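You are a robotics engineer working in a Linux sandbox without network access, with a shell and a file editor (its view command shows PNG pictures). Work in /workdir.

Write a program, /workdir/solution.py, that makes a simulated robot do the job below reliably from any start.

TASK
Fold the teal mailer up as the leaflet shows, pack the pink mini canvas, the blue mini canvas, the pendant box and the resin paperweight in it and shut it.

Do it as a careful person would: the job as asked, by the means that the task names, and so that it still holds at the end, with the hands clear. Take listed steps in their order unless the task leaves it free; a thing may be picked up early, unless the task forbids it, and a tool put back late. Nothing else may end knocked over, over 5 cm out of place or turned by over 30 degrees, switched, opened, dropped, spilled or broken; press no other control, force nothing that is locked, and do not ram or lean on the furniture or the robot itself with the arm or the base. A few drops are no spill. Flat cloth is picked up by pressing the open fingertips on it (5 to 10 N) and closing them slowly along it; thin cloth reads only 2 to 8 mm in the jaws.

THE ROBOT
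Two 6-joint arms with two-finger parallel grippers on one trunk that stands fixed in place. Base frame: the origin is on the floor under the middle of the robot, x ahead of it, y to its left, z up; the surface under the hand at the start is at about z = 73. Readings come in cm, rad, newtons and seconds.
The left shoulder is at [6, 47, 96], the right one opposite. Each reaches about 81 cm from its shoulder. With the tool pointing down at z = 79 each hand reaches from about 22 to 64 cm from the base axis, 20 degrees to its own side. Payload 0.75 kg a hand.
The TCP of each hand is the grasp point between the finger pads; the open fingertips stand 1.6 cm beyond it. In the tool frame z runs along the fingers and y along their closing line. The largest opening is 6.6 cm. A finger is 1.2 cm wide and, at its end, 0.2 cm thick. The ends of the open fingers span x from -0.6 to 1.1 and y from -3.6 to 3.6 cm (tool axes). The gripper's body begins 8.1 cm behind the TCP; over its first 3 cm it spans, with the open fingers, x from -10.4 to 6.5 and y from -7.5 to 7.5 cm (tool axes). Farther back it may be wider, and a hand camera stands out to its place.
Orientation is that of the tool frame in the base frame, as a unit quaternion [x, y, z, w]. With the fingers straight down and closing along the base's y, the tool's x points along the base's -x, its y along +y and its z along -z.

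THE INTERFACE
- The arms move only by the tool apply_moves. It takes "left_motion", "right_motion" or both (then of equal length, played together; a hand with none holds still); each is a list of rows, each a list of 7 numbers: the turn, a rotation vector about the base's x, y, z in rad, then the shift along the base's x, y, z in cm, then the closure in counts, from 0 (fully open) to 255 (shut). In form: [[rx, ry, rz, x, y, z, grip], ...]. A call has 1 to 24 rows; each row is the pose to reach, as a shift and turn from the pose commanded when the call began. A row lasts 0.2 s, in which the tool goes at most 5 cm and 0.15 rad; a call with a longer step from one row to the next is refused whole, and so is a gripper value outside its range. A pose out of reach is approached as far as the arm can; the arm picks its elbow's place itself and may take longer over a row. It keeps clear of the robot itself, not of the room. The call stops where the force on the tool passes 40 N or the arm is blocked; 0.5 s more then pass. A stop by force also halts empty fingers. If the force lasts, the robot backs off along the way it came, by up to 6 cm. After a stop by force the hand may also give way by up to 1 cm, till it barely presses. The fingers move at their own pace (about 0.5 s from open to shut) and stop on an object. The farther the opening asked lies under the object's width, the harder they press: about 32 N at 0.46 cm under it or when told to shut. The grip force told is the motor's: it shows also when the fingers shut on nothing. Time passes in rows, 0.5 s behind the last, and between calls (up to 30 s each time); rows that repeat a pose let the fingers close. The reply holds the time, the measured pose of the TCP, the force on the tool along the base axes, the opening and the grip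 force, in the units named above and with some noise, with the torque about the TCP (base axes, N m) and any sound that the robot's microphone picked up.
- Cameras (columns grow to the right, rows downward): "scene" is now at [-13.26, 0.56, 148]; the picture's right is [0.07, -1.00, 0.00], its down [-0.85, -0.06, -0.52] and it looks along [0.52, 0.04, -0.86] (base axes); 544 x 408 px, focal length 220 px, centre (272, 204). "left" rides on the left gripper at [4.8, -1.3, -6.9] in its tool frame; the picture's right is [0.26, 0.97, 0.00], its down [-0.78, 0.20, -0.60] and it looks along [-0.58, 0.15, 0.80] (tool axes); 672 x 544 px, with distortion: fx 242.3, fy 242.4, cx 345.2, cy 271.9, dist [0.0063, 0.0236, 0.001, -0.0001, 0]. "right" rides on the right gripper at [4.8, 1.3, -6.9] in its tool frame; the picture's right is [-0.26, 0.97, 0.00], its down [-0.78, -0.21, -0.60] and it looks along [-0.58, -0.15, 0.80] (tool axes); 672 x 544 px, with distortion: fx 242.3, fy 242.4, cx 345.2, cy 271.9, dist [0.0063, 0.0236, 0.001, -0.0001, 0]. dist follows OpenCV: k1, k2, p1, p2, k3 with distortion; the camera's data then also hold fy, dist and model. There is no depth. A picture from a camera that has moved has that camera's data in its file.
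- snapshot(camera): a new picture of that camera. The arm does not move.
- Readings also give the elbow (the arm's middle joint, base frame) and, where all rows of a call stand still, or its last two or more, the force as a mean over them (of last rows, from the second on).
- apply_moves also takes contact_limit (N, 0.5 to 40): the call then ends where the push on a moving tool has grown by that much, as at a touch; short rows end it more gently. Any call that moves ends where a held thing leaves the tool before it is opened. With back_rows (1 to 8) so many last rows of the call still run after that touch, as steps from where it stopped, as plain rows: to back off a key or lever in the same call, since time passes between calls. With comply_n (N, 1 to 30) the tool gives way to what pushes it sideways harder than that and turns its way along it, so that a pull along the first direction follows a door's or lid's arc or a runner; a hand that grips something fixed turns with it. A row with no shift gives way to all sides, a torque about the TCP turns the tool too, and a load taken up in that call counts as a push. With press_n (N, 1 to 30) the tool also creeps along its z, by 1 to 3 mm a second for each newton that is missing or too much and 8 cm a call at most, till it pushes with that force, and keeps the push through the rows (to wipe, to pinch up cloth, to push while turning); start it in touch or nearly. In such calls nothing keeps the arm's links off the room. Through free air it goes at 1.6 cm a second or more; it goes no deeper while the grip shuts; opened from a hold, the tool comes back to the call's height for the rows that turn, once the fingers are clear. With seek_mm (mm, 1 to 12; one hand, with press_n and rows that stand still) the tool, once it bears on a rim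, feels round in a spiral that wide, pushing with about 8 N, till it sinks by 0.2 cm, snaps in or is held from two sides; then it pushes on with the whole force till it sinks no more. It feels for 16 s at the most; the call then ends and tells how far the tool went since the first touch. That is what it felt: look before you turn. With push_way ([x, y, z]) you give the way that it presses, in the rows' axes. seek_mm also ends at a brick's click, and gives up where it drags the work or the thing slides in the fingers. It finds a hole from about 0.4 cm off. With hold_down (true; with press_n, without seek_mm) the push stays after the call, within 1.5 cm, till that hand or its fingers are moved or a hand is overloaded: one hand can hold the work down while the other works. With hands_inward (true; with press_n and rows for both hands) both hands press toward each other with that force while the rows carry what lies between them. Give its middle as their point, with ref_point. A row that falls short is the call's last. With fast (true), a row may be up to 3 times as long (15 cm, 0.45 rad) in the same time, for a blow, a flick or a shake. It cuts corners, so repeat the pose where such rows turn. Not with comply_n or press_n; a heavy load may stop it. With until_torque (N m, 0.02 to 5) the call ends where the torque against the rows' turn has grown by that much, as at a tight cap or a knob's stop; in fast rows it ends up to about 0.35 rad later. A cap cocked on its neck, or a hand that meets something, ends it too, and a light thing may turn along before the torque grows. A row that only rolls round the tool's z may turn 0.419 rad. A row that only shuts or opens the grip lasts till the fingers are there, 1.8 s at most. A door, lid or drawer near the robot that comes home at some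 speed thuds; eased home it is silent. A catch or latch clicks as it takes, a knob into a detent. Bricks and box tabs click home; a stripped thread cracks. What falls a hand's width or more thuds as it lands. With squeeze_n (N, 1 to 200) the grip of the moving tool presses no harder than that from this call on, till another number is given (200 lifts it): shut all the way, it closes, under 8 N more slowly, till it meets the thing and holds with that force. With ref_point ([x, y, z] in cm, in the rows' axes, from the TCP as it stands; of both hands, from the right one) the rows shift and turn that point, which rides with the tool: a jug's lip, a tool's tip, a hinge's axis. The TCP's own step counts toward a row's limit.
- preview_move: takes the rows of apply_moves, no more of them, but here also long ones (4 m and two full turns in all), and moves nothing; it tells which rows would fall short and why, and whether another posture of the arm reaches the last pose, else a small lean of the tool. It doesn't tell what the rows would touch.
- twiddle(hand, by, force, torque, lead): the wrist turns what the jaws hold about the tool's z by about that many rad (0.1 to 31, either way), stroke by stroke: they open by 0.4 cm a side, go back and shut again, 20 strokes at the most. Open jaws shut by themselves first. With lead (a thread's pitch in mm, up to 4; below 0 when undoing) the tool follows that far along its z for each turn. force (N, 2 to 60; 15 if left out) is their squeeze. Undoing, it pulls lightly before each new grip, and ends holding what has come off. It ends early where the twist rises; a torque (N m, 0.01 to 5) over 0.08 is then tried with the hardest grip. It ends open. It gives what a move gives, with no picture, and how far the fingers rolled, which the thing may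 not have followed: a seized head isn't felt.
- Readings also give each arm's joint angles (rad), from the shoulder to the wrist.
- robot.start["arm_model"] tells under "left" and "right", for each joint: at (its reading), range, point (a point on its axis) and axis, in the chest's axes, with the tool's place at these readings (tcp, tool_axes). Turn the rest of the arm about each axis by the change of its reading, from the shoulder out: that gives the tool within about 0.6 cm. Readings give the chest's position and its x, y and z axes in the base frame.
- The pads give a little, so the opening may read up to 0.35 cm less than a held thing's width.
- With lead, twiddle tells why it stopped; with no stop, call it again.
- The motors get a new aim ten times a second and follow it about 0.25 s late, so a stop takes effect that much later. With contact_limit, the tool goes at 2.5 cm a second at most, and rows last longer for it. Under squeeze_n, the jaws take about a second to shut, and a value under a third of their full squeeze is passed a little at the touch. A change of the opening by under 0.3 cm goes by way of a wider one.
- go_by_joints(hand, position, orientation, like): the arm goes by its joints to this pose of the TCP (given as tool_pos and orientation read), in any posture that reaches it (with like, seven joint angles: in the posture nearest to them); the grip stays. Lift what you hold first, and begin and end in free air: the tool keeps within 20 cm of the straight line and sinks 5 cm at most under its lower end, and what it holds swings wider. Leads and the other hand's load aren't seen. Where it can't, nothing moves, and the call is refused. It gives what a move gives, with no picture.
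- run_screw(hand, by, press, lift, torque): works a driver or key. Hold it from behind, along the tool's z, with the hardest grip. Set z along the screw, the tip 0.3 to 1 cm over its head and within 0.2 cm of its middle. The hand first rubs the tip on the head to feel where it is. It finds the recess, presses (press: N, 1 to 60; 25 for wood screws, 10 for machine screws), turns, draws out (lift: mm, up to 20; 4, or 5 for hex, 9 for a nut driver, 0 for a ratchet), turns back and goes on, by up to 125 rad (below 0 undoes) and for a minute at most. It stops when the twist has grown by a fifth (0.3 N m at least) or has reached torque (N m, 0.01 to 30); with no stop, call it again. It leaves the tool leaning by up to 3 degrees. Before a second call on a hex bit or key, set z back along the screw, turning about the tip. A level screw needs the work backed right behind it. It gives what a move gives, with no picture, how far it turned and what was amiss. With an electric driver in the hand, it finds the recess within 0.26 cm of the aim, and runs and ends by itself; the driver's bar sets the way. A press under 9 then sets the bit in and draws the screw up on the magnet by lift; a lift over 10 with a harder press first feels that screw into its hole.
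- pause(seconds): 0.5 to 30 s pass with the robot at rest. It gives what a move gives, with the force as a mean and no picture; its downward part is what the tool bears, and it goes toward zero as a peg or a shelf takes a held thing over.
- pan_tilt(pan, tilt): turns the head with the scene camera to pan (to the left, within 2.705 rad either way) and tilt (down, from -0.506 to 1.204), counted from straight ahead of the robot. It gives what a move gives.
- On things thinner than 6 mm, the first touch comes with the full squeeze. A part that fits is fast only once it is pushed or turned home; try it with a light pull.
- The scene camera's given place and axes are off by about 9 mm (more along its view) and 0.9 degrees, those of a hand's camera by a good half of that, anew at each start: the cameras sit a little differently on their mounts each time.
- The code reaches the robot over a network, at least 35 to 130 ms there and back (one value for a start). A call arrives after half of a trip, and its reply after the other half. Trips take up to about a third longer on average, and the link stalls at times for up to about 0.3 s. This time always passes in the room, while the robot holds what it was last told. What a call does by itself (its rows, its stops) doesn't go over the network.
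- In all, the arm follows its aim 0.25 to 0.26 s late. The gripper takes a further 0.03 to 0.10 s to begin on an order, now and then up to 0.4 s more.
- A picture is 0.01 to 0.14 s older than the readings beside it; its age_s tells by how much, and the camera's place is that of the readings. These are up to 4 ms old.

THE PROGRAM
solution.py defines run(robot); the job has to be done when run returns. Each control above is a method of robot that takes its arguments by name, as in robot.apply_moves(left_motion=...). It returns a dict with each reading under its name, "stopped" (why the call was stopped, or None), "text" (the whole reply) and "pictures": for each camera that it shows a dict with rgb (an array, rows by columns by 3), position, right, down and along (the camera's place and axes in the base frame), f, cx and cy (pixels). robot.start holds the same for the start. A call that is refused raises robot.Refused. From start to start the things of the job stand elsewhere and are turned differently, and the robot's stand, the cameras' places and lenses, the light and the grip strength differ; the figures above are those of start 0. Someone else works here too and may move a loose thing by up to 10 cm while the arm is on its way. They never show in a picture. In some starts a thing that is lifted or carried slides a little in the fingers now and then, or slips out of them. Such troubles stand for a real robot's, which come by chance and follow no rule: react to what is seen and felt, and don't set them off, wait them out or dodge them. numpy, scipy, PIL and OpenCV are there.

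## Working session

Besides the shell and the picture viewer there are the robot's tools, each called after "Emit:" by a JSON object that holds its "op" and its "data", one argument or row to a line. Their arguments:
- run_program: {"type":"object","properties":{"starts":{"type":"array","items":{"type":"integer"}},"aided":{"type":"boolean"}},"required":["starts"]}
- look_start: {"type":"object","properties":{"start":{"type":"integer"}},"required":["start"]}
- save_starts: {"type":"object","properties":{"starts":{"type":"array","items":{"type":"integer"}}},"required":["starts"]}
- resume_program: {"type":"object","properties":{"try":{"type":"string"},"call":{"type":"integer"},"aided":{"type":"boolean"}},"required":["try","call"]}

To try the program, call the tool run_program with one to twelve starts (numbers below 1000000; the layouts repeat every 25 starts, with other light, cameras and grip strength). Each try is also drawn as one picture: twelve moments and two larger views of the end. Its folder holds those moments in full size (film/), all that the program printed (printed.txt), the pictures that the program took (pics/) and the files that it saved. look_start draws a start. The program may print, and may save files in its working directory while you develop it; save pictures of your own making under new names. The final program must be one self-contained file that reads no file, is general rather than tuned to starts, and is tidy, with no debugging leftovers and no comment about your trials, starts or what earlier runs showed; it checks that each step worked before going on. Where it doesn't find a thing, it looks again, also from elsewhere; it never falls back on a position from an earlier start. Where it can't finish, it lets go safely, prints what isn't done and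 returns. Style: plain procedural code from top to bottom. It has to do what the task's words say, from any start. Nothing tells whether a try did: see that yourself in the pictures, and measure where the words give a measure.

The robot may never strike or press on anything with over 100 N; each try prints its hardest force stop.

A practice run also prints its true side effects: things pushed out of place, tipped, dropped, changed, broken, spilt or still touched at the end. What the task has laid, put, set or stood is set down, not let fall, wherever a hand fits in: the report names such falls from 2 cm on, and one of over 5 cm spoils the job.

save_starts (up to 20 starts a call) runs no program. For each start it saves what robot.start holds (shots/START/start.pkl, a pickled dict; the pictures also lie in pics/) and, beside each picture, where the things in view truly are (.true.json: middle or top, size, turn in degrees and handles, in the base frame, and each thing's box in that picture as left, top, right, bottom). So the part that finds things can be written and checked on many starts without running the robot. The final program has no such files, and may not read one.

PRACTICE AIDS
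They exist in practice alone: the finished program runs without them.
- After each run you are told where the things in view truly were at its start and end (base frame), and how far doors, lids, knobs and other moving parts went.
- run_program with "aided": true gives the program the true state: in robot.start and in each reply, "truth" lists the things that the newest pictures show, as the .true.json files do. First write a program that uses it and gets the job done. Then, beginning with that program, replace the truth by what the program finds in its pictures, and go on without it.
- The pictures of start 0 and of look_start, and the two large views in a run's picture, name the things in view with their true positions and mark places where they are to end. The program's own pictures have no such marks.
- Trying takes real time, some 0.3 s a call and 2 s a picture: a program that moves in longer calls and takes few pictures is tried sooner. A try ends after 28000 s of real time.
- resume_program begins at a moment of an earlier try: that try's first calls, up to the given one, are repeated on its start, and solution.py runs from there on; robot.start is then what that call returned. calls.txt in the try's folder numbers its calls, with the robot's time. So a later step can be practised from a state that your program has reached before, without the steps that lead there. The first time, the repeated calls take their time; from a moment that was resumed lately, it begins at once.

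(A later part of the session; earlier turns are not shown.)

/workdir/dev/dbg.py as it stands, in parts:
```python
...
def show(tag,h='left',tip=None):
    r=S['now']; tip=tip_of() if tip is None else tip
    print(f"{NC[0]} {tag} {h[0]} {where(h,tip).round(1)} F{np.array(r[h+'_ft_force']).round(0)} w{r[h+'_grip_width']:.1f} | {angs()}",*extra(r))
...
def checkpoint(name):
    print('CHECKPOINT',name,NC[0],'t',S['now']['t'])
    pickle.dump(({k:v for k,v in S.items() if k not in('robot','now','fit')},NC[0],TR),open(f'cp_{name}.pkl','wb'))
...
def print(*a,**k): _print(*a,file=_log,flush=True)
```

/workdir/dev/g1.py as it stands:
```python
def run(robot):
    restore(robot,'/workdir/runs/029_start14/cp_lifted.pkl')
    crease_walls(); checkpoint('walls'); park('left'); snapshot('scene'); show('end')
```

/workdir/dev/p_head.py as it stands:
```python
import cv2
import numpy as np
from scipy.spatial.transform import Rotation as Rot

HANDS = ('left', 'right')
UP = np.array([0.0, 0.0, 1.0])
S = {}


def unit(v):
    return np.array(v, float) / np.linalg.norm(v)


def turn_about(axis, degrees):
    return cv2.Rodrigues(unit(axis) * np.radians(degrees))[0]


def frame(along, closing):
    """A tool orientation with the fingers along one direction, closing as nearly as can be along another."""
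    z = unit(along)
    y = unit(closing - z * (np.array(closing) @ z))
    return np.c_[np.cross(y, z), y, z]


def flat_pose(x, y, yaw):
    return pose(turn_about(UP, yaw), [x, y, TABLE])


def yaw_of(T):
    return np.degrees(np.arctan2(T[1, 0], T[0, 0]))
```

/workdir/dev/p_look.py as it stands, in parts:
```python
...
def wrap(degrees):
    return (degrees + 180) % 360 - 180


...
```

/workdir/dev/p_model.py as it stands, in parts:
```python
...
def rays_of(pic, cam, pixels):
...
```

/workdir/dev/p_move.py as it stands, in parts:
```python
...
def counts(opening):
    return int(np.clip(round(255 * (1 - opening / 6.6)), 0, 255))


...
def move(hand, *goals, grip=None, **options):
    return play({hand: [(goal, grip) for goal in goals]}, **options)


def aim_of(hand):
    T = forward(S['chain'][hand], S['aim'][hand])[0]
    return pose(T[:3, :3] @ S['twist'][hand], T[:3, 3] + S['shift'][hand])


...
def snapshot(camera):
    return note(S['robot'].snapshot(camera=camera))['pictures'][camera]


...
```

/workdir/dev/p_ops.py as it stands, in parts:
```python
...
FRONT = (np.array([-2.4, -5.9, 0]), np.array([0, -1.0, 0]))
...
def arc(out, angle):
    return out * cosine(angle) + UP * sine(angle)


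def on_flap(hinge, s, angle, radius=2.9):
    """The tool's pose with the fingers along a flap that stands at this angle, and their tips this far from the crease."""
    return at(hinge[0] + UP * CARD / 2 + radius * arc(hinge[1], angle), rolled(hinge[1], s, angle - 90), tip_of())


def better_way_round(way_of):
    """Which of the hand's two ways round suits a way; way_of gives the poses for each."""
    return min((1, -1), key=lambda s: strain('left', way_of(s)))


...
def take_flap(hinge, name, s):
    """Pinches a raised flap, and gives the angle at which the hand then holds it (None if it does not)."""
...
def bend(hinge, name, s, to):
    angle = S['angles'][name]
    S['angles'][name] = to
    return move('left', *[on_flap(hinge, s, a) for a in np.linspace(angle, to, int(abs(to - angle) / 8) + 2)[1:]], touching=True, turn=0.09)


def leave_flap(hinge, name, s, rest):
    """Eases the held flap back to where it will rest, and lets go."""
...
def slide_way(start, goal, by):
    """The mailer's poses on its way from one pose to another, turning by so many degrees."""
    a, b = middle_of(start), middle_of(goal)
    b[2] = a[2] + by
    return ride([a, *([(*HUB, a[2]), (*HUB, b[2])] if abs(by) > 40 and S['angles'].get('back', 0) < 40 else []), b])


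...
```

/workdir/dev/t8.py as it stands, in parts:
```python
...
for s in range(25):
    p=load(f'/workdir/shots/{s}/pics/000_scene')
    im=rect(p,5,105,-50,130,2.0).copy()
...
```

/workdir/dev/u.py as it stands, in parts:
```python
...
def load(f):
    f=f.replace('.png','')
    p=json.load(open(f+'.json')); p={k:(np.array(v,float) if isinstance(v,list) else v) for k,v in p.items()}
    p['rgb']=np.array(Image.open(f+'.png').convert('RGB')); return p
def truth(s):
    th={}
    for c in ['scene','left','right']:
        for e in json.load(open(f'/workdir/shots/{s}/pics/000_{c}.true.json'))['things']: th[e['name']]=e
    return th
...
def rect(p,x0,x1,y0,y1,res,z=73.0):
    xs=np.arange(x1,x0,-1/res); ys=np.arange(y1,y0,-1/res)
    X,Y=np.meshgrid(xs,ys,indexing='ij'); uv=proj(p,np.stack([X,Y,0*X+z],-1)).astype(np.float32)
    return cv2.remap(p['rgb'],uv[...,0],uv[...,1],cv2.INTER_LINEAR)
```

```bash
cd /workdir; cat runs/031_start14/log.txt | cut -c1-220; ls runs/031_start14 runs/031_start14/film runs/031_start14/pics; ls start0 start0/pics
```

```text
50 look0 l ok 249/313 err [ 0.53 -1.09] -1.6 front=22(23) 0.1s
54 taken l [-2.4 -8.   2.4] F[ 0. -5. 10.] w0.3 | [42.8, 35.3, 73.1] y-24 t0 front=41
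56 there l [-1.6 -8.   2.5] F[-8. 10.  7.] w0.3 | [40.2, 35.2, 73.1] y0 t0 front=43
57 stood l [-2.1 22.9 36.7] F[-9. -6. -7.] w0.3 | [40.9, 56.4, 100.9] y2 t82 back=3 front=26 innerL=-2 outerL=-2 topL=-2
58 curl (72, 100, 135) l [-1.9 25.4 35.1] F[ -9. -10.  -5.] w0.2 | [41.2, 56.8, 100.7] y4 t91 back=10 front=46 innerL=-2 outerL=-2 topL=-2
59 curl (62, 118, 153) l [-1.9 25.6 31.7] F[2. 1. 5.] w0.3 | [41.4, 55.1, 98.5] y4 t106 back=16 front=48 innerL=-2 topL=-2
60 curl (50, 130, 165) l [-1.9 24.1 27. ] F[1. 3. 5.] w0.3 | [41.6, 52.7, 94.8] y5 t114 back=16 front=50
61 curl (35, 135, 170) l [-1.9 20.9 21.6] F[2. 3. 4.] w0.3 | [41.8, 49.4, 89.6] y6 t116 back=16 front=53 lid=79
62 curl (18, 135, 170) l [-2.3 17.7 16.1] F[3. 5. 7.] w0.3 | [41.7, 46.2, 84.1] y6 t117 back=16 front=53 lid=101
63 curl (0, 135, 170) l [-2.3 16.7  9.3] F[-8. -2.  9.] w0.3 | [42.0, 42.6, 80.1] y6 t151 back=16 front=23 lid=136
64 curl (0, 146, 165) l [-2.3 17.8  7.8] F[-5. -4.  8.] w0.3 | [42.0, 43.2, 79.3] y6 t161 back=22 front=10 lid=137 tuck=2
65 curl (0, 157, 157) l [-2.4 18.7  6.4] F[ 7.  6. -6.] w0.3 | [42.0, 43.9, 78.6] y6 t172 back=30 front=-6 lid=137 tuck=5 wingL=-2
66 down l [-2.3 -7.3  3.5] F[-12.  13.  20.] w0.3 | [39.7, 23.5, 75.3] y3 t161 back=62 fearL=3 fearR=3 front=-140 lid=136 outerL=2
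67 front l [-2.7 -3.9  1.9] F[-9.  1.  6.] w0.3 | [41.0, 21.9, 75.5] y1 t159 back=66 front=-58 lid=133 outerL=2 outerR=2 tuck=2
CHECKPOINT walls 70 t 106.2
72 end l [-9.2 27.8 29.5] F[11.  4.  5.] w4.1 | [39.7, 22.6, 83.9] y-7 t122 back=37 front=-64
runs/031_start14:
calls.txt
cp_walls.pkl
film
film.png
log.txt
look000.pkl
pics
printed.txt
solution.py

runs/031_start14/film:
00_63s.png
01_69s.png
02_74s.png
03_74s.png
04_80s.png
05_86s.png
06_86s.png
07_94s.png
08_100s.png
09_105s.png
10_110s.png
11_111s.png

runs/031_start14/pics:
059_left.json
059_left.png
061_left.json
061_left.png
069_scene.json
069_scene.png
090_scene.json
090_scene.png
start0:
pics

start0/pics:
000_left.json
000_left.png
000_right.json
000_right.png
000_scene.json
000_scene.png
```

View /workdir/start0/pics/000_scene.png

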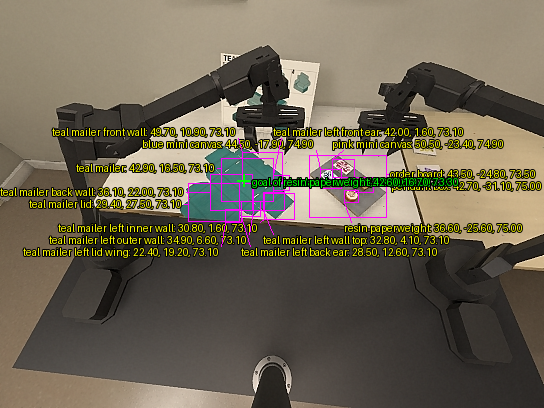

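```bash
cd /workdir/dev; cat p_finger.py p_arm.py p_see.py; cat mk.sh last.sh mont.py
```

```text
# ---------------------------------------------------------------- where the hand camera sits on the hand
# Two straight edges of a shut finger in the tool frame (a point at the tip, and the slopes dx/dz and dy/dz) and the tip's own edge.
FINGER = [0.844, 0.195, 1.64, -0.208, -0.416, -0.127, -0.007, 0.35, -0.095]


def finger_edges(opening, shape=FINGER):
    """Short pieces (start, end) along the fingers' outlines, each with a point inside the finger."""
    x1, y1, z1, dx1, dy1, x0, y0, dx0, dy0 = shape
    pieces = []
    for s in (-1, 1):
        def at(x, y, z):
            return [x, s * (opening / 2 + y), z]
        for d in np.linspace(0.35, 4.0, 16):
            inside = at(0.25, 0.1 * d, z1 - d)
            pieces.append([at(x1 - dx1 * e, y1 - dy1 * e, z1 - e) for e in (d, d + 0.1)] + [inside])
            pieces.append([at(x0 - dx0 * e, y0 - dy0 * e, z1 - e) for e in (d, d + 0.1)] + [inside])
        for f in np.linspace(0.25, 0.7, 8):
            pieces.append([at(x0 + (x1 - x0) * e, 0.0, z1) for e in (f, f + 0.05)] + [at(0.25, 0.2, z1 - 1)])
    return np.array(pieces)


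def finger_steps(pic, mount, pieces, reach):
    """Where the dark fingers end along the normals of the pieces: pixels, normals, and whether it is clear there."""
    a, b, inside = project(pic, mount, pieces).transpose(1, 0, 2)
    normal = (b - a)[:, ::-1] * (1, -1) / np.linalg.norm(b - a, axis=1)[:, None]
    normal *= np.sign(np.sum(normal * (a - inside), 1))[:, None]
    offs = np.arange(-reach - 3, reach + 4.0)
    top = sample(channels(pic)['white'].max(2), a[:, None] + offs[None, :, None] * normal[:, None])
    mid = np.arange(3, len(offs) - 3)
    rise = np.zeros_like(top)
    rise[:, 1:-1] = top[:, 2:] - top[:, :-2]
    good = ((rise[:, mid] >= rise[:, mid - 1]) & (rise[:, mid] > rise[:, mid + 1]) & (top[:, mid - 3] < 0.33)
            & (top[:, mid + 3] > 1.7 * top[:, mid - 3]) & (top[:, mid + 3] > 0.33) & (rise[:, mid] > 0.06))
    best = mid[np.argmin(np.where(good, np.abs(offs[mid]), 1e3), 1)]
    p, q, r = (rise[np.arange(len(a)), best + i] for i in (-1, 0, 1))
    off = offs[best] + np.clip(0.5 * (p - r) / np.minimum(p - 2 * q + r, -1e-6), -0.5, 0.5)
    return a + off[:, None] * normal, normal, good.any(1)


def fit_mount(pic, mount, opening):
    """The camera's true pose in the tool frame, from the open fingers' outlines; and the share of them that matched."""
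    pieces = finger_edges(opening)
    doubt = np.array([0.01, 0.01, 0.01, 0.4, 0.4, 0.4])
    v = np.zeros(6)
    for reach in (45, 30, 20, 12, 6, 4, 3):
        goal, normal, found = finger_steps(pic, mount @ nudge(v * doubt), pieces, reach)

        def miss(u):
            return np.sum((project(pic, mount @ nudge(u * doubt), pieces[:, 0]) - goal) * normal, 1)[found]

        for _ in range(4):
            e = miss(v)
            J = np.array([(miss(v + 1e-3 * d) - e) / 1e-3 for d in np.eye(6)]).T
            width = max(0.6, reach / 4)
            w = 0.5 / width ** 2 / (1 + (e / width) ** 2)
            v = v - np.linalg.solve(J.T @ (J * w[:, None]) + np.eye(6), J.T @ (w * e) + v)
    return mount @ nudge(v * doubt), np.sum(np.abs(miss(v)) < 1.2) / len(pieces)


def nominal_mount(hand):
    s = 1 if hand == 'left' else -1
    along, right = np.array([-0.577, 0.153 * s, 0.802]), np.array([0.256 * s, 0.967, 0.0])
    return camera_of({'right': right, 'down': np.cross(along, right), 'along': along, 'position': [4.8, -1.28 * s, -6.93]})
# ---------------------------------------------------------------- the arm's geometry
JOINTS = [0, 1, 3, 4, 5, 6]


def arm_chain(model, chest):
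    """Joint readings, points, axes and limits, and the tool's pose at these readings, in the base frame."""
    u, _, vt = np.linalg.svd(np.array(model['tool_axes'], float).T)
    axes = np.array(model['axis'], float)[JOINTS]
    return {'at': np.array(model['at'])[JOINTS], 'points': np.array(model['point'])[JOINTS] + chest,
            'axes': axes / np.linalg.norm(axes, axis=1)[:, None], 'range': np.array(model['range'])[JOINTS],
            'tool': pose(u @ vt, np.array(model['tcp']) + chest)}


def forward(chain, q):
    """The tool's pose at the joint angles q, and the joints' axes and points."""
    T, axes, points = np.eye(4), [], []
    for axis, point, angle in zip(chain['axes'], chain['points'], q - chain['at']):
        axes.append(T[:3, :3] @ axis)
        points.append(T[:3, :3] @ point + T[:3, 3])
        turn = cv2.Rodrigues(axis * angle)[0]
        T = T @ pose(turn, point - turn @ point)
    return T @ chain['tool'], np.array(axes), np.array(points)


def jacobian(T, axes, points):
    return np.r_[axes.T, np.cross(axes, T[:3, 3] - points).T]


def gap(goal, T):
    """The turn and the shift that take T to the goal."""
    return np.r_[Rot.from_matrix(goal[:3, :3] @ T[:3, :3].T).as_rotvec(), goal[:3, 3] - T[:3, 3]]


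def inverse(chain, goal, q):
    """Joint angles near q for a pose, and by how many cm they miss it."""
    weight = np.array([20, 20, 20, 1, 1, 1.0])
    for _ in range(40):
        T, axes, points = forward(chain, q)
        e, J = gap(goal, T) * weight, jacobian(T, axes, points) * weight[:, None]
        if np.linalg.norm(e) < 2e-3:
            break
        dq = np.linalg.solve(J.T @ J + 0.3 * np.eye(6), J.T @ e)
        q = np.clip(q + dq / max(1, np.abs(dq).max() / 0.3), chain['range'][:, 0], chain['range'][:, 1])
    return q, np.linalg.norm(e)


# ---------------------------------------------------------------- finding the mailer
def silhouette_miss(pic, cam, angles):
    """How many of a grid of pixels gainsay this shape of the mailer."""
    if 'grid' not in channels(pic):
        h, w = pic['teal'].shape
        step = 2 if w < 600 else 6
        v, u = np.mgrid[2:h:step, 2:w:step].reshape(2, -1)
        pale = (pic['light'] > 0.4) & ~pic['is_teal']
        pic['grid'] = rays_of(pic, np.eye(4), np.c_[u, v].astype(float)), pic['is_teal'][v, u], pale[v, u]
    rays, teal, pale = pic['grid']
    hit = cast(fold(angles), cam[:3, 3], rays @ cam[:3, :3].T) >= 0
    return int(np.sum(hit & pale) + np.sum(~hit & teal))


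def search_mailer(pic, angles, xs, ys, yaws):
    """The poses on a grid at which the mailer covers most teal in a picture of the scene camera, best first."""
    cam, shape = camera_of(channels(pic)), fold(angles)
    score = cv2.GaussianBlur(pic['is_teal'] - 1.0 * ((pic['light'] > 0.4) & ~pic['is_teal']), (0, 0), 1.2).astype(np.float32)
    row, col = np.mgrid[8:900:32, 12:960:32].reshape(2, -1)
    k = CHART[row, col]
    flat = np.c_[col / 20 - 24, row / 20 - 14, 0 * row][k >= 0]
    points = np.einsum('ijk,ik->ij', shape[0][k[k >= 0]], flat) + shape[1][k[k >= 0]]
    places = np.array([(x, y, TABLE) for x in xs for y in ys])
    found = []
    for yaw in yaws:
        total = sample(score, project(pic, cam, places[:, None] + points @ turn_about(UP, yaw).T)).mean(1)
        found.append((total.max(), flat_pose(*places[total.argmax(), :2], yaw)))
    return [T for _, T in sorted(found, key=lambda f: -f[0])]


def level(T):
    return flat_pose(T[0, 3], T[1, 3], yaw_of(T))


def mailer_in_scene(pic, angles, near=None):
    """The mailer's pose in a picture of the scene camera, or None."""
    if near is None:
        grid = np.arange(20, 64, 1.5), np.arange(-14, 60, 1.5), np.arange(-180, 180, 6)
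    else:
        span = np.arange(-15, 15.1, 1.25)
        grid = near[0, 3] + span, near[1, 3] + span, yaw_of(near) + np.arange(-60, 61, 6)
    fits = []
    for T in search_mailer(pic, angles, *grid)[:4]:
        cam, _, matched, total = fit_view(pic, np.linalg.inv(T) @ camera_of(pic), angles, {}, [0.004, 0.004, 0.1, 2, 2, 0.6], (6, 4, 3, 3))
        fits.append((matched, total, level(camera_of(pic) @ np.linalg.inv(cam))))
    matched, total, T = max(fits, key=lambda f: f[0])
    return T if matched > 0.3 * total and matched > 40 else None


def fit_hand_view(pic, cam, angles, loose, wide):
    """Fits the mailer to a hand camera's picture, and tries other angles for the loose creases."""
    slack = [0.02 * wide, 0.02 * wide, 0.05 * wide, 1.2 * wide, 1.2 * wide, 0.5 * wide]
    reaches = (40, 28, 18, 12, 8, 5, 3, 3) if wide > 1 else (20, 12, 8, 5, 3, 3)
    best = fit_view(pic, cam, angles, {n: min(d, 8) for n, d in loose.items()}, slack, reaches)
    tried = {**dict.fromkeys(loose, 0.0), **best[1]}
    for name, doubt in loose.items():
        if doubt > 8:
            options = [a for a in angles.get(name, 0.0) + np.arange(-doubt, doubt + 1, 6.0) if a > -6] + [tried[name]]
            tried[name] = min(options, key=lambda a: silhouette_miss(pic, best[0], {**tried, name: a}))
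    if any(tried[name] != best[1].get(name) for name in loose):
        other = fit_view(pic, best[0], tried, {n: min(d, 8) for n, d in loose.items()}, slack, reaches[-5:])
        best = min(best, other, key=lambda f: silhouette_miss(pic, f[0], f[1]))
    return best
#!/bin/bash
cd /workdir/dev; cat p_head.py p_model.py p_see.py p_finger.py p_arm.py p_move.py p_look.py p_ops.py dbg.py "$@" > ../solution.py; python3 -m py_compile ../solution.py; date
#!/bin/bash
# last.sh [grep -v pattern] : logs of the newest run
cd /workdir; date; n=$(ls -d runs/* | tail -1 | sed 's/_.*//'); for d in ${n}_*; do echo "== $d"; grep -v -E "${1:-^$}" $d/log.txt | cut -c1-${2:-230}; done
import sys,glob
from PIL import Image, ImageDraw
# usage: mont.py cols scale files...
cols=int(sys.argv[1]); sc=float(sys.argv[2]); fs=sys.argv[3:]
ims=[]
for f in fs:
    im=Image.open(f).convert('RGB')
    if ('left' in f.split('/')[-1] or 'right' in f.split('/')[-1]): im=im.rotate(180)
    im=im.resize((int(im.width*sc),int(im.height*sc)),Image.LANCZOS); ImageDraw.Draw(im).text((3,3),f.split('/')[-1],fill=(255,255,0)); ims.append(im)
w=max(i.width for i in ims);h=max(i.height for i in ims)
W=Image.new('RGB',(w*cols,h*((len(ims)+cols-1)//cols)))
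for i,im in enumerate(ims): W.paste(im,(i%cols*w,i//cols*h))
W.save('/workdir/dev/m.png')
```

```bash
cd /workdir/dev; python - <<'E'
s=open('p_ops.py').read()
i=s.index('STAND = ')
s=s[:i]+'''DEEP = -1.4


def curled(s, lid, floor, hand, radius=2.9, sunk=0.0):
    """The hand on the front wall, for these slopes of the lid, the floor and the hand, with the tuck's edge on the table."""
    crease = FRONT[0] + [0, 34.15, -sunk] + 22.35 * arc(FRONT[1], lid) + 11.8 * arc(FRONT[1], floor)
    return on_flap((crease, FRONT[1]), s, hand, radius)


def slide_fingers(poses):
    """Opens the jaws a little, slides them along the card and shuts them again."""
    move('left', aim_of('left'), aim_of('left'), grip=counts(2.0), touching=True)
    move('left', *poses[:-1], step=1.5, touching=True)
    move('left', *[poses[-1]] * 3, grip=255, touching=True)


def crease_walls():
    """Stands the blank up by its front wall, takes hold of the floor and folds it over the back crease. Then bends the front wall far over."""
    start = S['mailer']
    goal = min(flat_pose(40, 36, 0), flat_pose(40, 50, 180), key=lambda M: abs(wrap(yaw_of(M) - yaw_of(start))))
    turn = wrap(yaw_of(goal) - yaw_of(start))

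    def hand_way(s):
        grasp = np.linalg.inv(start) @ on_flap(FRONT, s, 52)
        return [M @ grasp for M in slide_way(start, goal, turn)]

    s = better_way_round(lambda s: [on_flap(FRONT, s, 32)] + hand_way(s)[::3]
                         + [goal @ np.linalg.inv(start) @ curled(s, 0, a, a, DEEP) for a in (25, 60, 90, 120, 153)])
    if take_flap(FRONT, 'front', s) is None:
        return False
    move('left', *hand_way(s), touching=True)
    S['mailer'] = goal
    snapshot('scene'); show('there')
    move('left', *[curled(s, a, a, max(48, a + 15)) for a in (0, 10, 20, 30, 40, 50, 60, 70, 80, 86)], touching=True)
    snapshot('scene'); show('stood')
    slide_fingers([curled(s, 86, 86, 98, DEEP), curled(s, 86, 86, 88, DEEP)])
    snapshot('left'); snapshot('scene'); show('deep')
    move('left', *[curled(s, a, a, a, DEEP) for a in (80, 70, 60, 50, 40, 30, 20)], touching=True)
    show('laid')
    move('left', curled(s, 5, 25, 25, DEEP), *[curled(s, 0, a, a, DEEP, 0.2) for a in range(33, 94, 10)], touching=True, step=2.5)
    snapshot('scene'); show('90')
    move('left', *[curled(s, 0, a, a, DEEP, 0.2) for a in range(103, 154, 10)], touching=True, step=2.5)
    snapshot('scene'); show('153')
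    move('left', *[curled(s, 0, a, a, DEEP) for a in range(143, 80, -10)], touching=True, step=2.5)
    show('83')
    slide_fingers([curled(s, 0, 80, 88), curled(s, 0, 80, 92)])
    snapshot('scene'); show('shallow')
    checkpoint('shallow')
    move('left', *[curled(s, 0, a, max(55, a + 12)) for a in range(70, -1, -10)], touching=True, step=2.5)
    snapshot('scene'); show('down')
    S['angles'].update(front=55, back=78)
    bend(FRONT, 'front', s, 143)
    show('front')
    leave_flap(FRONT, 'front', s, 72)
'''
open('p_ops.py','w').write(s)
E
./mk.sh g1.py
```

```text
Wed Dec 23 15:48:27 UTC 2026
```

Emit:
{"op": "resume_program", "data": {
  "try": "029_start14",
  "call": 48,
  "aided": true
}}

```text
start 14: the program ran to its end; ended at 119 s after 33 calls; force stops 0; side effects: none; picture: runs/032_start14/film.png
truly, at the start (base frame, cm): teal mailer middle [38.6, 31.0, 73.1], turned -27.0 degrees; pink mini canvas middle [28.1, -7.0, 74.9], turned -15.0 degrees; teal mailer inside top [38.8, 31.3, 73.3], turned -27.0 degrees; blue mini canvas middle [36.0, -9.1, 74.9], turned -22.0 degrees; pendant box middle [31.6, 3.4, 75.0], turned -25.0 degrees; resin paperweight middle [39.5, 1.3, 75.0], turned -19.0 degrees; order board middle [33.8, -2.6, 73.5], turned -19.0 degrees; teal mailer left outer wall middle [27.3, 36.8, 73.1], turned to -0.0 degrees (shut 90.0, open 0.0); teal mailer back wall middle [42.6, 38.8, 73.1], turned to -0.0 degrees (shut 90.0, open 0.0); teal mailer front wall middle [34.6, 23.2, 73.1], turned to 0.0 degrees (shut 90.0, open 0.0); teal mailer left wall top middle [24.4, 38.3, 73.1], turned to -0.0 degrees (shut 90.0, open 0.0); teal mailer left back ear middle [31.8, 44.2, 73.1], turned to 0.0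 degrees (shut 90.0, open 0.0); teal mailer left front ear middle [23.9, 28.8, 73.1], turned to -0.0 degrees (shut 90.0, open 0.0); teal mailer left inner wall middle [21.6, 39.7, 73.1], turned to 0.0 degrees (shut 90.0, open 0.0); teal mailer right outer wall middle [50.0, 25.2, 73.1], turned to -0.0 degrees (shut 90.0, open 0.0); teal mailer lid middle [46.6, 46.5, 73.1], turned to -0.0 degrees (shut 90.0, open 0.0)
truly, at the end (base frame, cm): teal mailer middle [40.2, 50.1, 73.2], turned 3.0 degrees; pink mini canvas middle [28.1, -7.0, 74.9], turned -15.0 degrees; teal mailer inside top [40.2, 50.5, 73.3], turned 3.0 degrees; blue mini canvas middle [36.0, -9.1, 74.9], turned -22.0 degrees; pendant box middle [31.6, 3.4, 75.0], turned -25.0 degrees; resin paperweight middle [39.5, 1.3, 75.0], turned -19.0 degrees; order board middle [33.8, -2.6, 73.5], turned -19.0 degrees; teal mailer left lid wing middle [28.4, 66.1, 77.7], turned to 0.2 degrees (shut 90.0, open 0.0); teal mailer tuck flap middle [38.8, 74.2, 81.0], turned to 1.3 degrees (shut 90.0, open 0.0); teal mailer lid middle [39.2, 66.6, 77.7], turned to 0.3 degrees (shut 90.0, open 0.0); teal mailer left back ear middle [27.6, 57.8, 74.2], turned to 0.4 degrees (shut 90.0, open 0.0); teal mailer back wall middle [39.7, 58.7, 74.3], turned to 22.9 degrees (shut 90.0, open 0.0); teal mailer right lid wing middle [50.0, 67.4, 77.7], turned to 0.7 degrees (shut 90.0, open 0.0); teal mailer left outer wall middle [27.5, 49.4, 73.2], turned to 0.5 degrees (shut 90.0, open 0.0); teal mailer left wall top middle [24.3, 49.2, 73.2], turned to -0.5 degrees (shut 90.0, open 0.0); teal mailer left inner wall middle [21.1, 49.0, 73.2], turned to -0.6 degrees (shut 90.0, open 0.0)
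truly, parts that move: teal mailer left outer wall turns from 90 (shut) to 0 (open) degrees: -0 at the start, -1.5 to 1.2 on the way, 0.5 at the end; teal mailer back wall turns from 90 (shut) to 0 (open) degrees: -0 at the start, -0 to 30.6 on the way, 22.9 at the end; teal mailer front wall turns from 90 (shut) to 0 (open) degrees: 0 at the start, 0 to 118.2 on the way, 51 at the end; teal mailer left wall top turns from 90 (shut) to 0 (open) degrees: -0 at the start, -1.5 to -0 on the way, -0.5 at the end; teal mailer left back ear turns from 90 (shut) to 0 (open) degrees: 0 at the start, 0 to 0.4 on the way, 0.4 at the end; teal mailer left front ear turns from 90 (shut) to 0 (open) degrees: -0 at the start, -0.3 to -0 on the way, -0.3 at the end; teal mailer left inner wall turns from 90 (shut) to 0 (open) degrees: 0 at the start, -1.5 to 0 on the way, -0.6 at the end; teal mailer right outer wall turns from 90 (shut) to 0 (open) degrees: -0 at the start, -0 to 0.5 on the way, 0.1 at the end
```

```bash
cd /workdir; dev/last.sh '^$' 200
```

```text
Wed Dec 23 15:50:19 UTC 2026
== runs/032_start14
50 look0 l ok 249/314 err [ 0.55 -1.09] -1.6 front=22(23) 0.1s
54 taken l [-2.3 -8.   2.4] F[ 1. -5. 10.] w0.3 | [42.8, 35.2, 73.1] y-24 t0 front=41
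56 there l [-1.7 -8.   2.5] F[-9.  9.  7.] w0.3 | [40.3, 37.0, 73.1] y-1 t0 front=45
58 stood l [-2.1 26.1 37.1] F[-9. -7. -7.] w0.2 | [40.8, 61.8, 101.3] y3 t84 front=20 innerL=-2 outerL=-2 topL=-2
63 deep l [-2.  25.7 33.1] F[12.  6.  8.] w0.2 | [41.6, 62.1, 101.2] y2 t84 front=13
64 laid l [-2.3 -2.3 11.4] F[-8. 10.  3.] w0.2 | [40.2, 39.6, 83.0] y4 t15 front=11
66 90 l [-2.2  6.1 10.9] F[12. -2.  0.] w0.6 | [40.9, 46.4, 80.5] y5 t45 back=26 front=47 lid=13
68 153 l [-2.2 14.2  5.5] F[ -6. -10.  15.] w0.2 | [41.7, 56.0, 76.2] y7 t31 back=31 front=118
69 83 l [-2.7  4.5 10.5] F[-10.   5.  -1.] w0.2 | [40.3, 45.4, 80.1] y4 t37 back=27 front=47
73 shallow l [-2.4  3.7 15.1] F[11. -3. -2.] w0.0 | [40.2, 45.7, 75.6] y3 t24 back=24 front=50
CHECKPOINT shallow 73 t 99.7
75 down l [-2.2 -7.6  2.3] F[-8.  8.  5.] w0.0 | [40.2, 45.7, 75.6] y3 t24 back=24 front=50
76 front l [-2.6 -4.   2. ] F[-8. -0.  6.] w0.0 | [40.2, 50.2, 73.5] y3 t3 back=23 front=51
CHECKPOINT walls 79 t 114.7
81 end l [-8.9 26.  29.7] F[11.  5.  6.] w4.0 | [40.2, 50.1, 73.2] y3 t0 back=23
```

```bash
cd /workdir; ls runs/032_start14/pics runs/032_start14/film; python dev/mont.py 2 1 $(ls runs/032_start14/pics/*left.png | tail -1) $(ls runs/032_start14/film/* | sed -n '4,6p')
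```

```text
runs/032_start14/film:
00_63s.png
01_69s.png
02_74s.png
03_78s.png
04_82s.png
05_90s.png
06_93s.png
07_100s.png
08_103s.png
09_112s.png
10_119s.png
11_119s.png

runs/032_start14/pics:
059_left.json
059_left.png
061_left.json
061_left.png
069_scene.json
069_scene.png
071_scene.json
071_scene.png
075_left.json
075_left.png
076_scene.json
076_scene.png
080_scene.json
080_scene.png
082_scene.json
082_scene.png
088_scene.json
088_scene.png
090_scene.json
090_scene.png
098_scene.json
098_scene.png
```

View /workdir/dev/m.png

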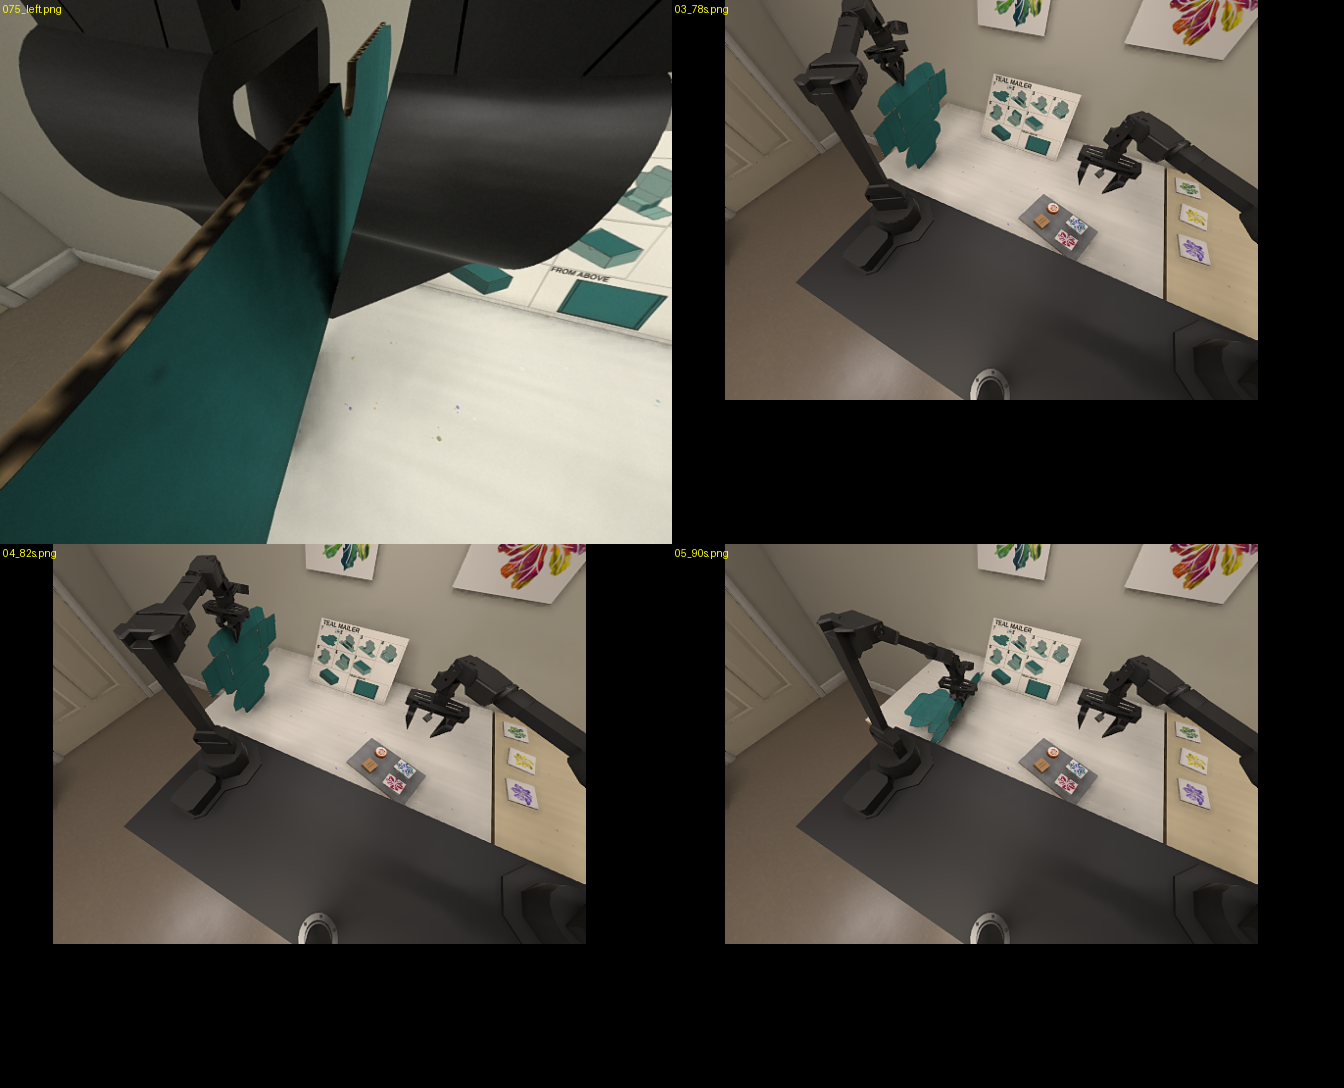

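```bash
cd /workdir/dev; cat u.py v.py | head -60; python - <<'E'
import pickle,json,numpy as np
exec(open('p_head.py').read()+open('p_model.py').read())
st,_,_=pickle.load(open('../runs/032_start14/cp_walls.pkl','rb'))
m=st['mount']['left']; print(m.round(2))
pic=json.load(open('../runs/032_start14/pics/075_left.json')); print(pic.keys())
for name,px in (('notch bottom',(347,115)),('notch near',(337,85)),('notch far',(352,62)),('tip',(331,318)),('edge cam side',(0,440)),('far end',(388,24))):
    r=rays_of(pic,m,np.array([[671-px[0],543-px[1]]],float))[0]
    print(name,r.round(2),[ (m[:3,3]+r*(x-m[0,3])/r[0]).round(2) for x in (-2.0,-1,0.36)], (m[:3,3]+r*(-0.14-m[1,3])/r[1]).round(2))
E
python - <<'E'
from PIL import Image
import numpy as np
im=Image.open('/workdir/runs/032_start14/film/04_82s.png'); print(im.size)
ims=[Image.open(f'/workdir/runs/032_start14/pics/{n}_scene.png') for n in ('071','076','080','082')]
W=Image.new('RGB',(1400,700))
for i,a in enumerate(ims):
    a=np.array(a.convert('RGB')).astype(float); a=(255*(a/255)**0.6).astype(np.uint8)
    W.paste(Image.fromarray(a).crop((100,0,300,200)).resize((350,350),Image.LANCZOS),(i*350,0))
a=np.array(im.convert('RGB')).astype(float); a=(255*(a/255)**0.6).astype(np.uint8)
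s=im.size[0]/533
W.paste(Image.fromarray(a).crop((int(120*s),0,int(250*s),int(130*s))).resize((350,350),Image.LANCZOS),(0,350))
W.paste(Image.fromarray(a).crop((int(340*s),int(100*s),int(470*s),int(230*s))).resize((350,350),Image.LANCZOS),(350,350))
W.save('/workdir/dev/m.png')
E
```

```text
import json,pickle,numpy as np,cv2,glob
from PIL import Image
from scipy.spatial.transform import Rotation as Rot
np.set_printoptions(precision=2,suppress=True,linewidth=200)
def load(f):
    f=f.replace('.png','')
    p=json.load(open(f+'.json')); p={k:(np.array(v,float) if isinstance(v,list) else v) for k,v in p.items()}
    p['rgb']=np.array(Image.open(f+'.png').convert('RGB')); return p
def truth(s):
    th={}
    for c in ['scene','left','right']:
        for e in json.load(open(f'/workdir/shots/{s}/pics/000_{c}.true.json'))['things']: th[e['name']]=e
    return th
def proj(p,X):
    R=np.array([p['right'],p['down'],p['along']]); c=(np.asarray(X,float)-p['position'])@R.T
    z=np.maximum(c[...,2],1e-3); x=c[...,0]/z; y=c[...,1]/z
    if 'dist' in p:
        k1,k2,p1,p2,k3=p['dist']; r=np.minimum(x*x+y*y,9); g=1+k1*r+k2*r*r+k3*r**3
        x,y=x*g+2*p1*x*y+p2*(r+2*x*x),y*g+p1*(r+2*y*y)+2*p2*x*y
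    return np.stack([p['f']*x+p['cx'],p.get('fy',p['f'])*y+p['cy']],-1)
def rect(p,x0,x1,y0,y1,res,z=73.0):
    xs=np.arange(x1,x0,-1/res); ys=np.arange(y1,y0,-1/res)
    X,Y=np.meshgrid(xs,ys,indexing='ij'); uv=proj(p,np.stack([X,Y,0*X+z],-1)).astype(np.float32)
    return cv2.remap(p['rgb'],uv[...,0],uv[...,1],cv2.INTER_LINEAR)
from u import *
exec(open('/workdir/dev/p_head.py').read())
exec(open('/workdir/dev/p_model.py').read())
exec(open('/workdir/dev/p_see.py').read())
def draw(pic,cam,ang,sc=1.0,allp=False):
    im=cv2.resize(pic['rgb'],None,fx=sc,fy=sc,interpolation=cv2.INTER_CUBIC)
    rim,uv,n=outline_in(pic,cam,ang); off,f=find_edges(channels(pic),uv,n,3)
    if allp:
        sh=fold(ang); P,al,face=rim_points(sh,cam[:3,3],RIM)
        for u in project(pic,cam,P): 
            if abs(u).max()<2000: cv2.circle(im,tuple(((u+.5)*sc).astype(int)),1,(80,80,255),-1)
    for u,o,ok in zip(uv,off,f): cv2.circle(im,tuple(((u+.5)*sc).astype(int)),1,(255,255,0) if ok and abs(o)<1.3 else (255,0,0),-1)
    return im
def mpose(c,yaw): return pose(Rot.from_euler('z',yaw,degrees=True).as_matrix(),[c[0],c[1],73.0])
def tile(ims,cols,f='/workdir/dev/m.png'):
    w=max(i.shape[1] for i in ims);h=max(i.shape[0] for i in ims); W=np.zeros((h*((len(ims)+cols-1)//cols),w*cols,3),np.uint8)
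    for k,i in enumerate(ims): W[k//cols*h:k//cols*h+i.shape[0],k%cols*w:k%cols*w+i.shape[1]]=i
    Image.fromarray(W).save(f)
exec(open('/workdir/dev/p_finger.py').read())
exec(open('/workdir/dev/p_arm.py').read())
def scat(x,y,c=None,title='',size=(320,300),line=False):
    im=np.full((size[1],size[0],3),255,np.uint8); x=np.array(x,float); y=np.array(y,float)
    def rng(a): lo,hi=min(a.min(),0),max(a.max(),0); m=(hi-lo)*.08+1e-6; return lo-m,hi+m
    (x0,x1),(y0,y1)=rng(x),rng(y); P=lambda a,b:(int((a-x0)/(x1-x0)*size[0]),int((y1-b)/(y1-y0)*size[1]))
    cv2.line(im,P(x0,0),P(x1,0),(160,160,160)); cv2.line(im,P(0,y0),P(0,y1),(160,160,160))
    for i in range(len(x)):
        col={-1:(0,0,255),0:(0,160,0),1:(255,0,0)}[0 if c is None else int(c[i])]; cv2.circle(im,P(x[i],y[i]),2,col,-1)
        if line and i: cv2.line(im,P(x[i-1],y[i-1]),P(x[i],y[i]),(200,200,200))
    cv2.putText(im,f'{title} x[{x.min():.2f},{x.max():.2f}] y[{y.min():.2f},{y.max():.2f}]',(2,12),0,0.42,(0,0,0)); im[:,-1]=0; im[-1]=0
    return im
[[ 0.25 -0.78 -0.58  4.77]
 [ 0.97  0.2   0.15 -1.03]
 [ 0.   -0.6   0.8  -6.59]
 [ 0.    0.    0.    1.  ]]
dict_keys(['position', 'right', 'down', 'along', 'f', 'cx', 'cy', 'fy', 'dist', 'model', 'age_s'])
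notch bottom [-1.1   0.2   0.42] [array([-2.  ,  0.18, -4.01]), array([-1.  ,  0.  , -4.39]), array([ 0.36, -0.24, -4.91])] [-0.2  -0.14 -4.69]
notch near [-1.18  0.26  0.35] [array([-2.  ,  0.46, -4.59]), array([-1.  ,  0.24, -4.89]), array([ 0.36, -0.06, -5.29])] [ 0.74 -0.14 -5.41]
notch far [-1.26  0.22  0.29] [array([-2.  ,  0.15, -5.01]), array([-1.  , -0.03, -5.25]), array([ 0.36, -0.26, -5.56])] [-0.34 -0.14 -5.4 ]
tip [-0.43  0.09  0.92] [array([-2.  ,  0.38,  7.68]), array([-1.  ,  0.17,  5.57]), array([ 0.36, -0.11,  2.7 ])] [ 0.49 -0.14  2.43]
edge cam side [0.22 1.21 1.18] [array([ -2.  , -37.5 , -42.35]), array([ -1.  , -32.11, -37.06]), array([  0.36, -24.77, -29.87])] [ 4.93 -0.14 -5.73]
far end [-1.41  0.11  0.21] [array([-2.  , -0.5 , -5.58]), array([-1.  , -0.58, -5.73]), array([ 0.36, -0.68, -5.93])] [-6.61 -0.14 -4.88]
(640, 400)
```

View /workdir/dev/m.png

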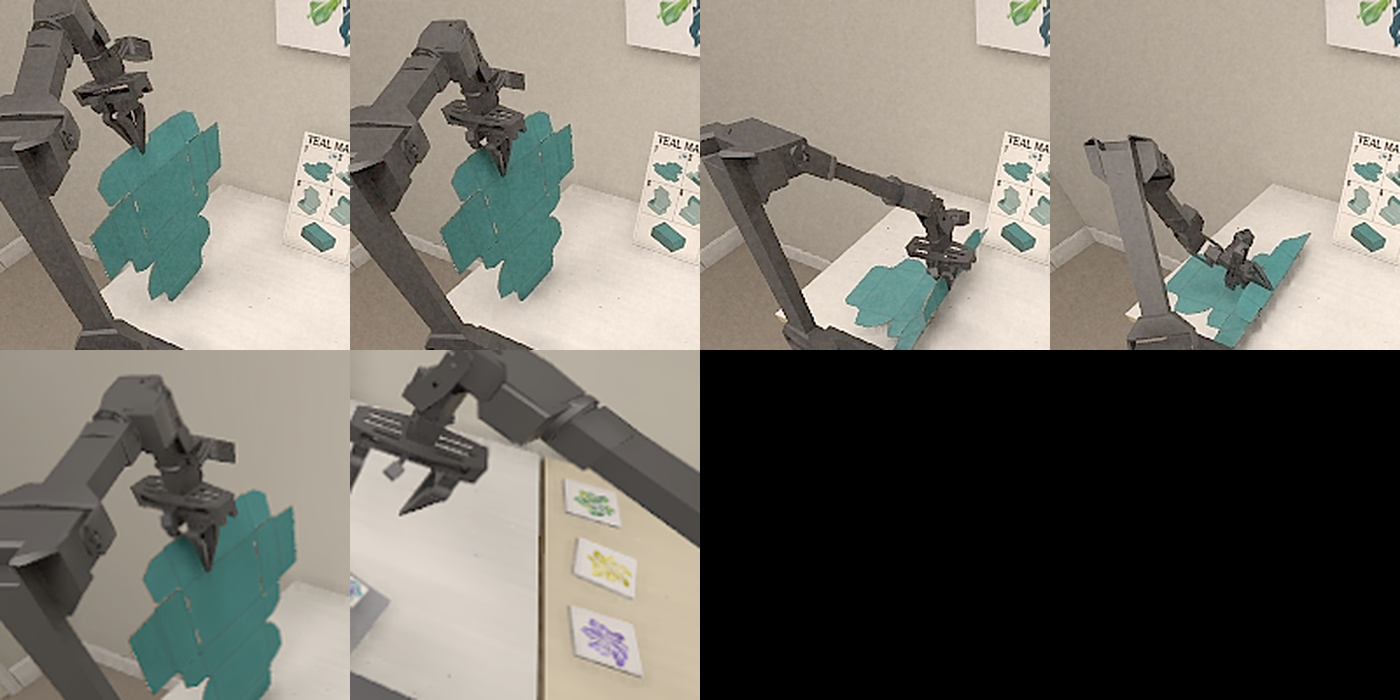

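```bash
cd /workdir/dev; python - <<'E'
from u import *
import os
ss=sorted(int(s) for s in os.listdir('/workdir/shots'))
print(ss)
print([k for k in truth(0) if 'mailer' not in k])
ims=[]
for s in ss[:25]:
    p=load(f'/workdir/shots/{s}/pics/000_scene')
    im=rect(p,10,85,-45,85,2.2).copy()
    for x in (20,40,60): cv2.line(im,(0,int((85-x)*2.2)),(im.shape[1],int((85-x)*2.2)),(255,0,0),1)
    for y in (0,20,40,60): cv2.line(im,(int((85-y)*2.2),0),(int((85-y)*2.2),im.shape[0]),(0,0,255),1)
    cv2.putText(im,str(s),(2,14),0,0.5,(255,255,0),2); ims.append(im)
W=np.vstack([np.hstack(ims[i:i+5]) for i in range(0,len(ims)//5*5,5)]); Image.fromarray(W).save('m.png'); print(W.shape)
E
grep -h "inner" ../runs/027_*/log.txt | cut -c1-170 | head -20
```

```text
[0, 1, 2, 3, 4, 5, 6, 7, 8, 9, 10, 11, 12, 13, 14, 15, 16, 17, 18, 19, 20, 21, 22, 23, 24]
['pink mini canvas', 'blue mini canvas', 'pendant box', 'resin paperweight', 'order board']
(825, 1430, 3)
## innerL p13 q11>11 drift0.09 act1
[53.3, 31.0, 73.2] y1 t0 innerL=16
## innerR p13 q11>11 drift0.09 act1
[38.3, 28.9, 73.1] y-84 t0 innerR=12
## innerR p13 q11>11 drift0.09 act1
[37.2, 33.9, 73.2] y-24 t0 innerR=14
## innerL p13 q11>11 drift0.09 act1
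[35.7, 22.7, 73.2] y-143 t0 innerL=17
## innerR p13 q11>11 drift0.09 act1
## innerL p13 q11>11 drift0.09 act1
[47.9, 40.3, 73.2] y48 t0 front=6 innerL=17
```

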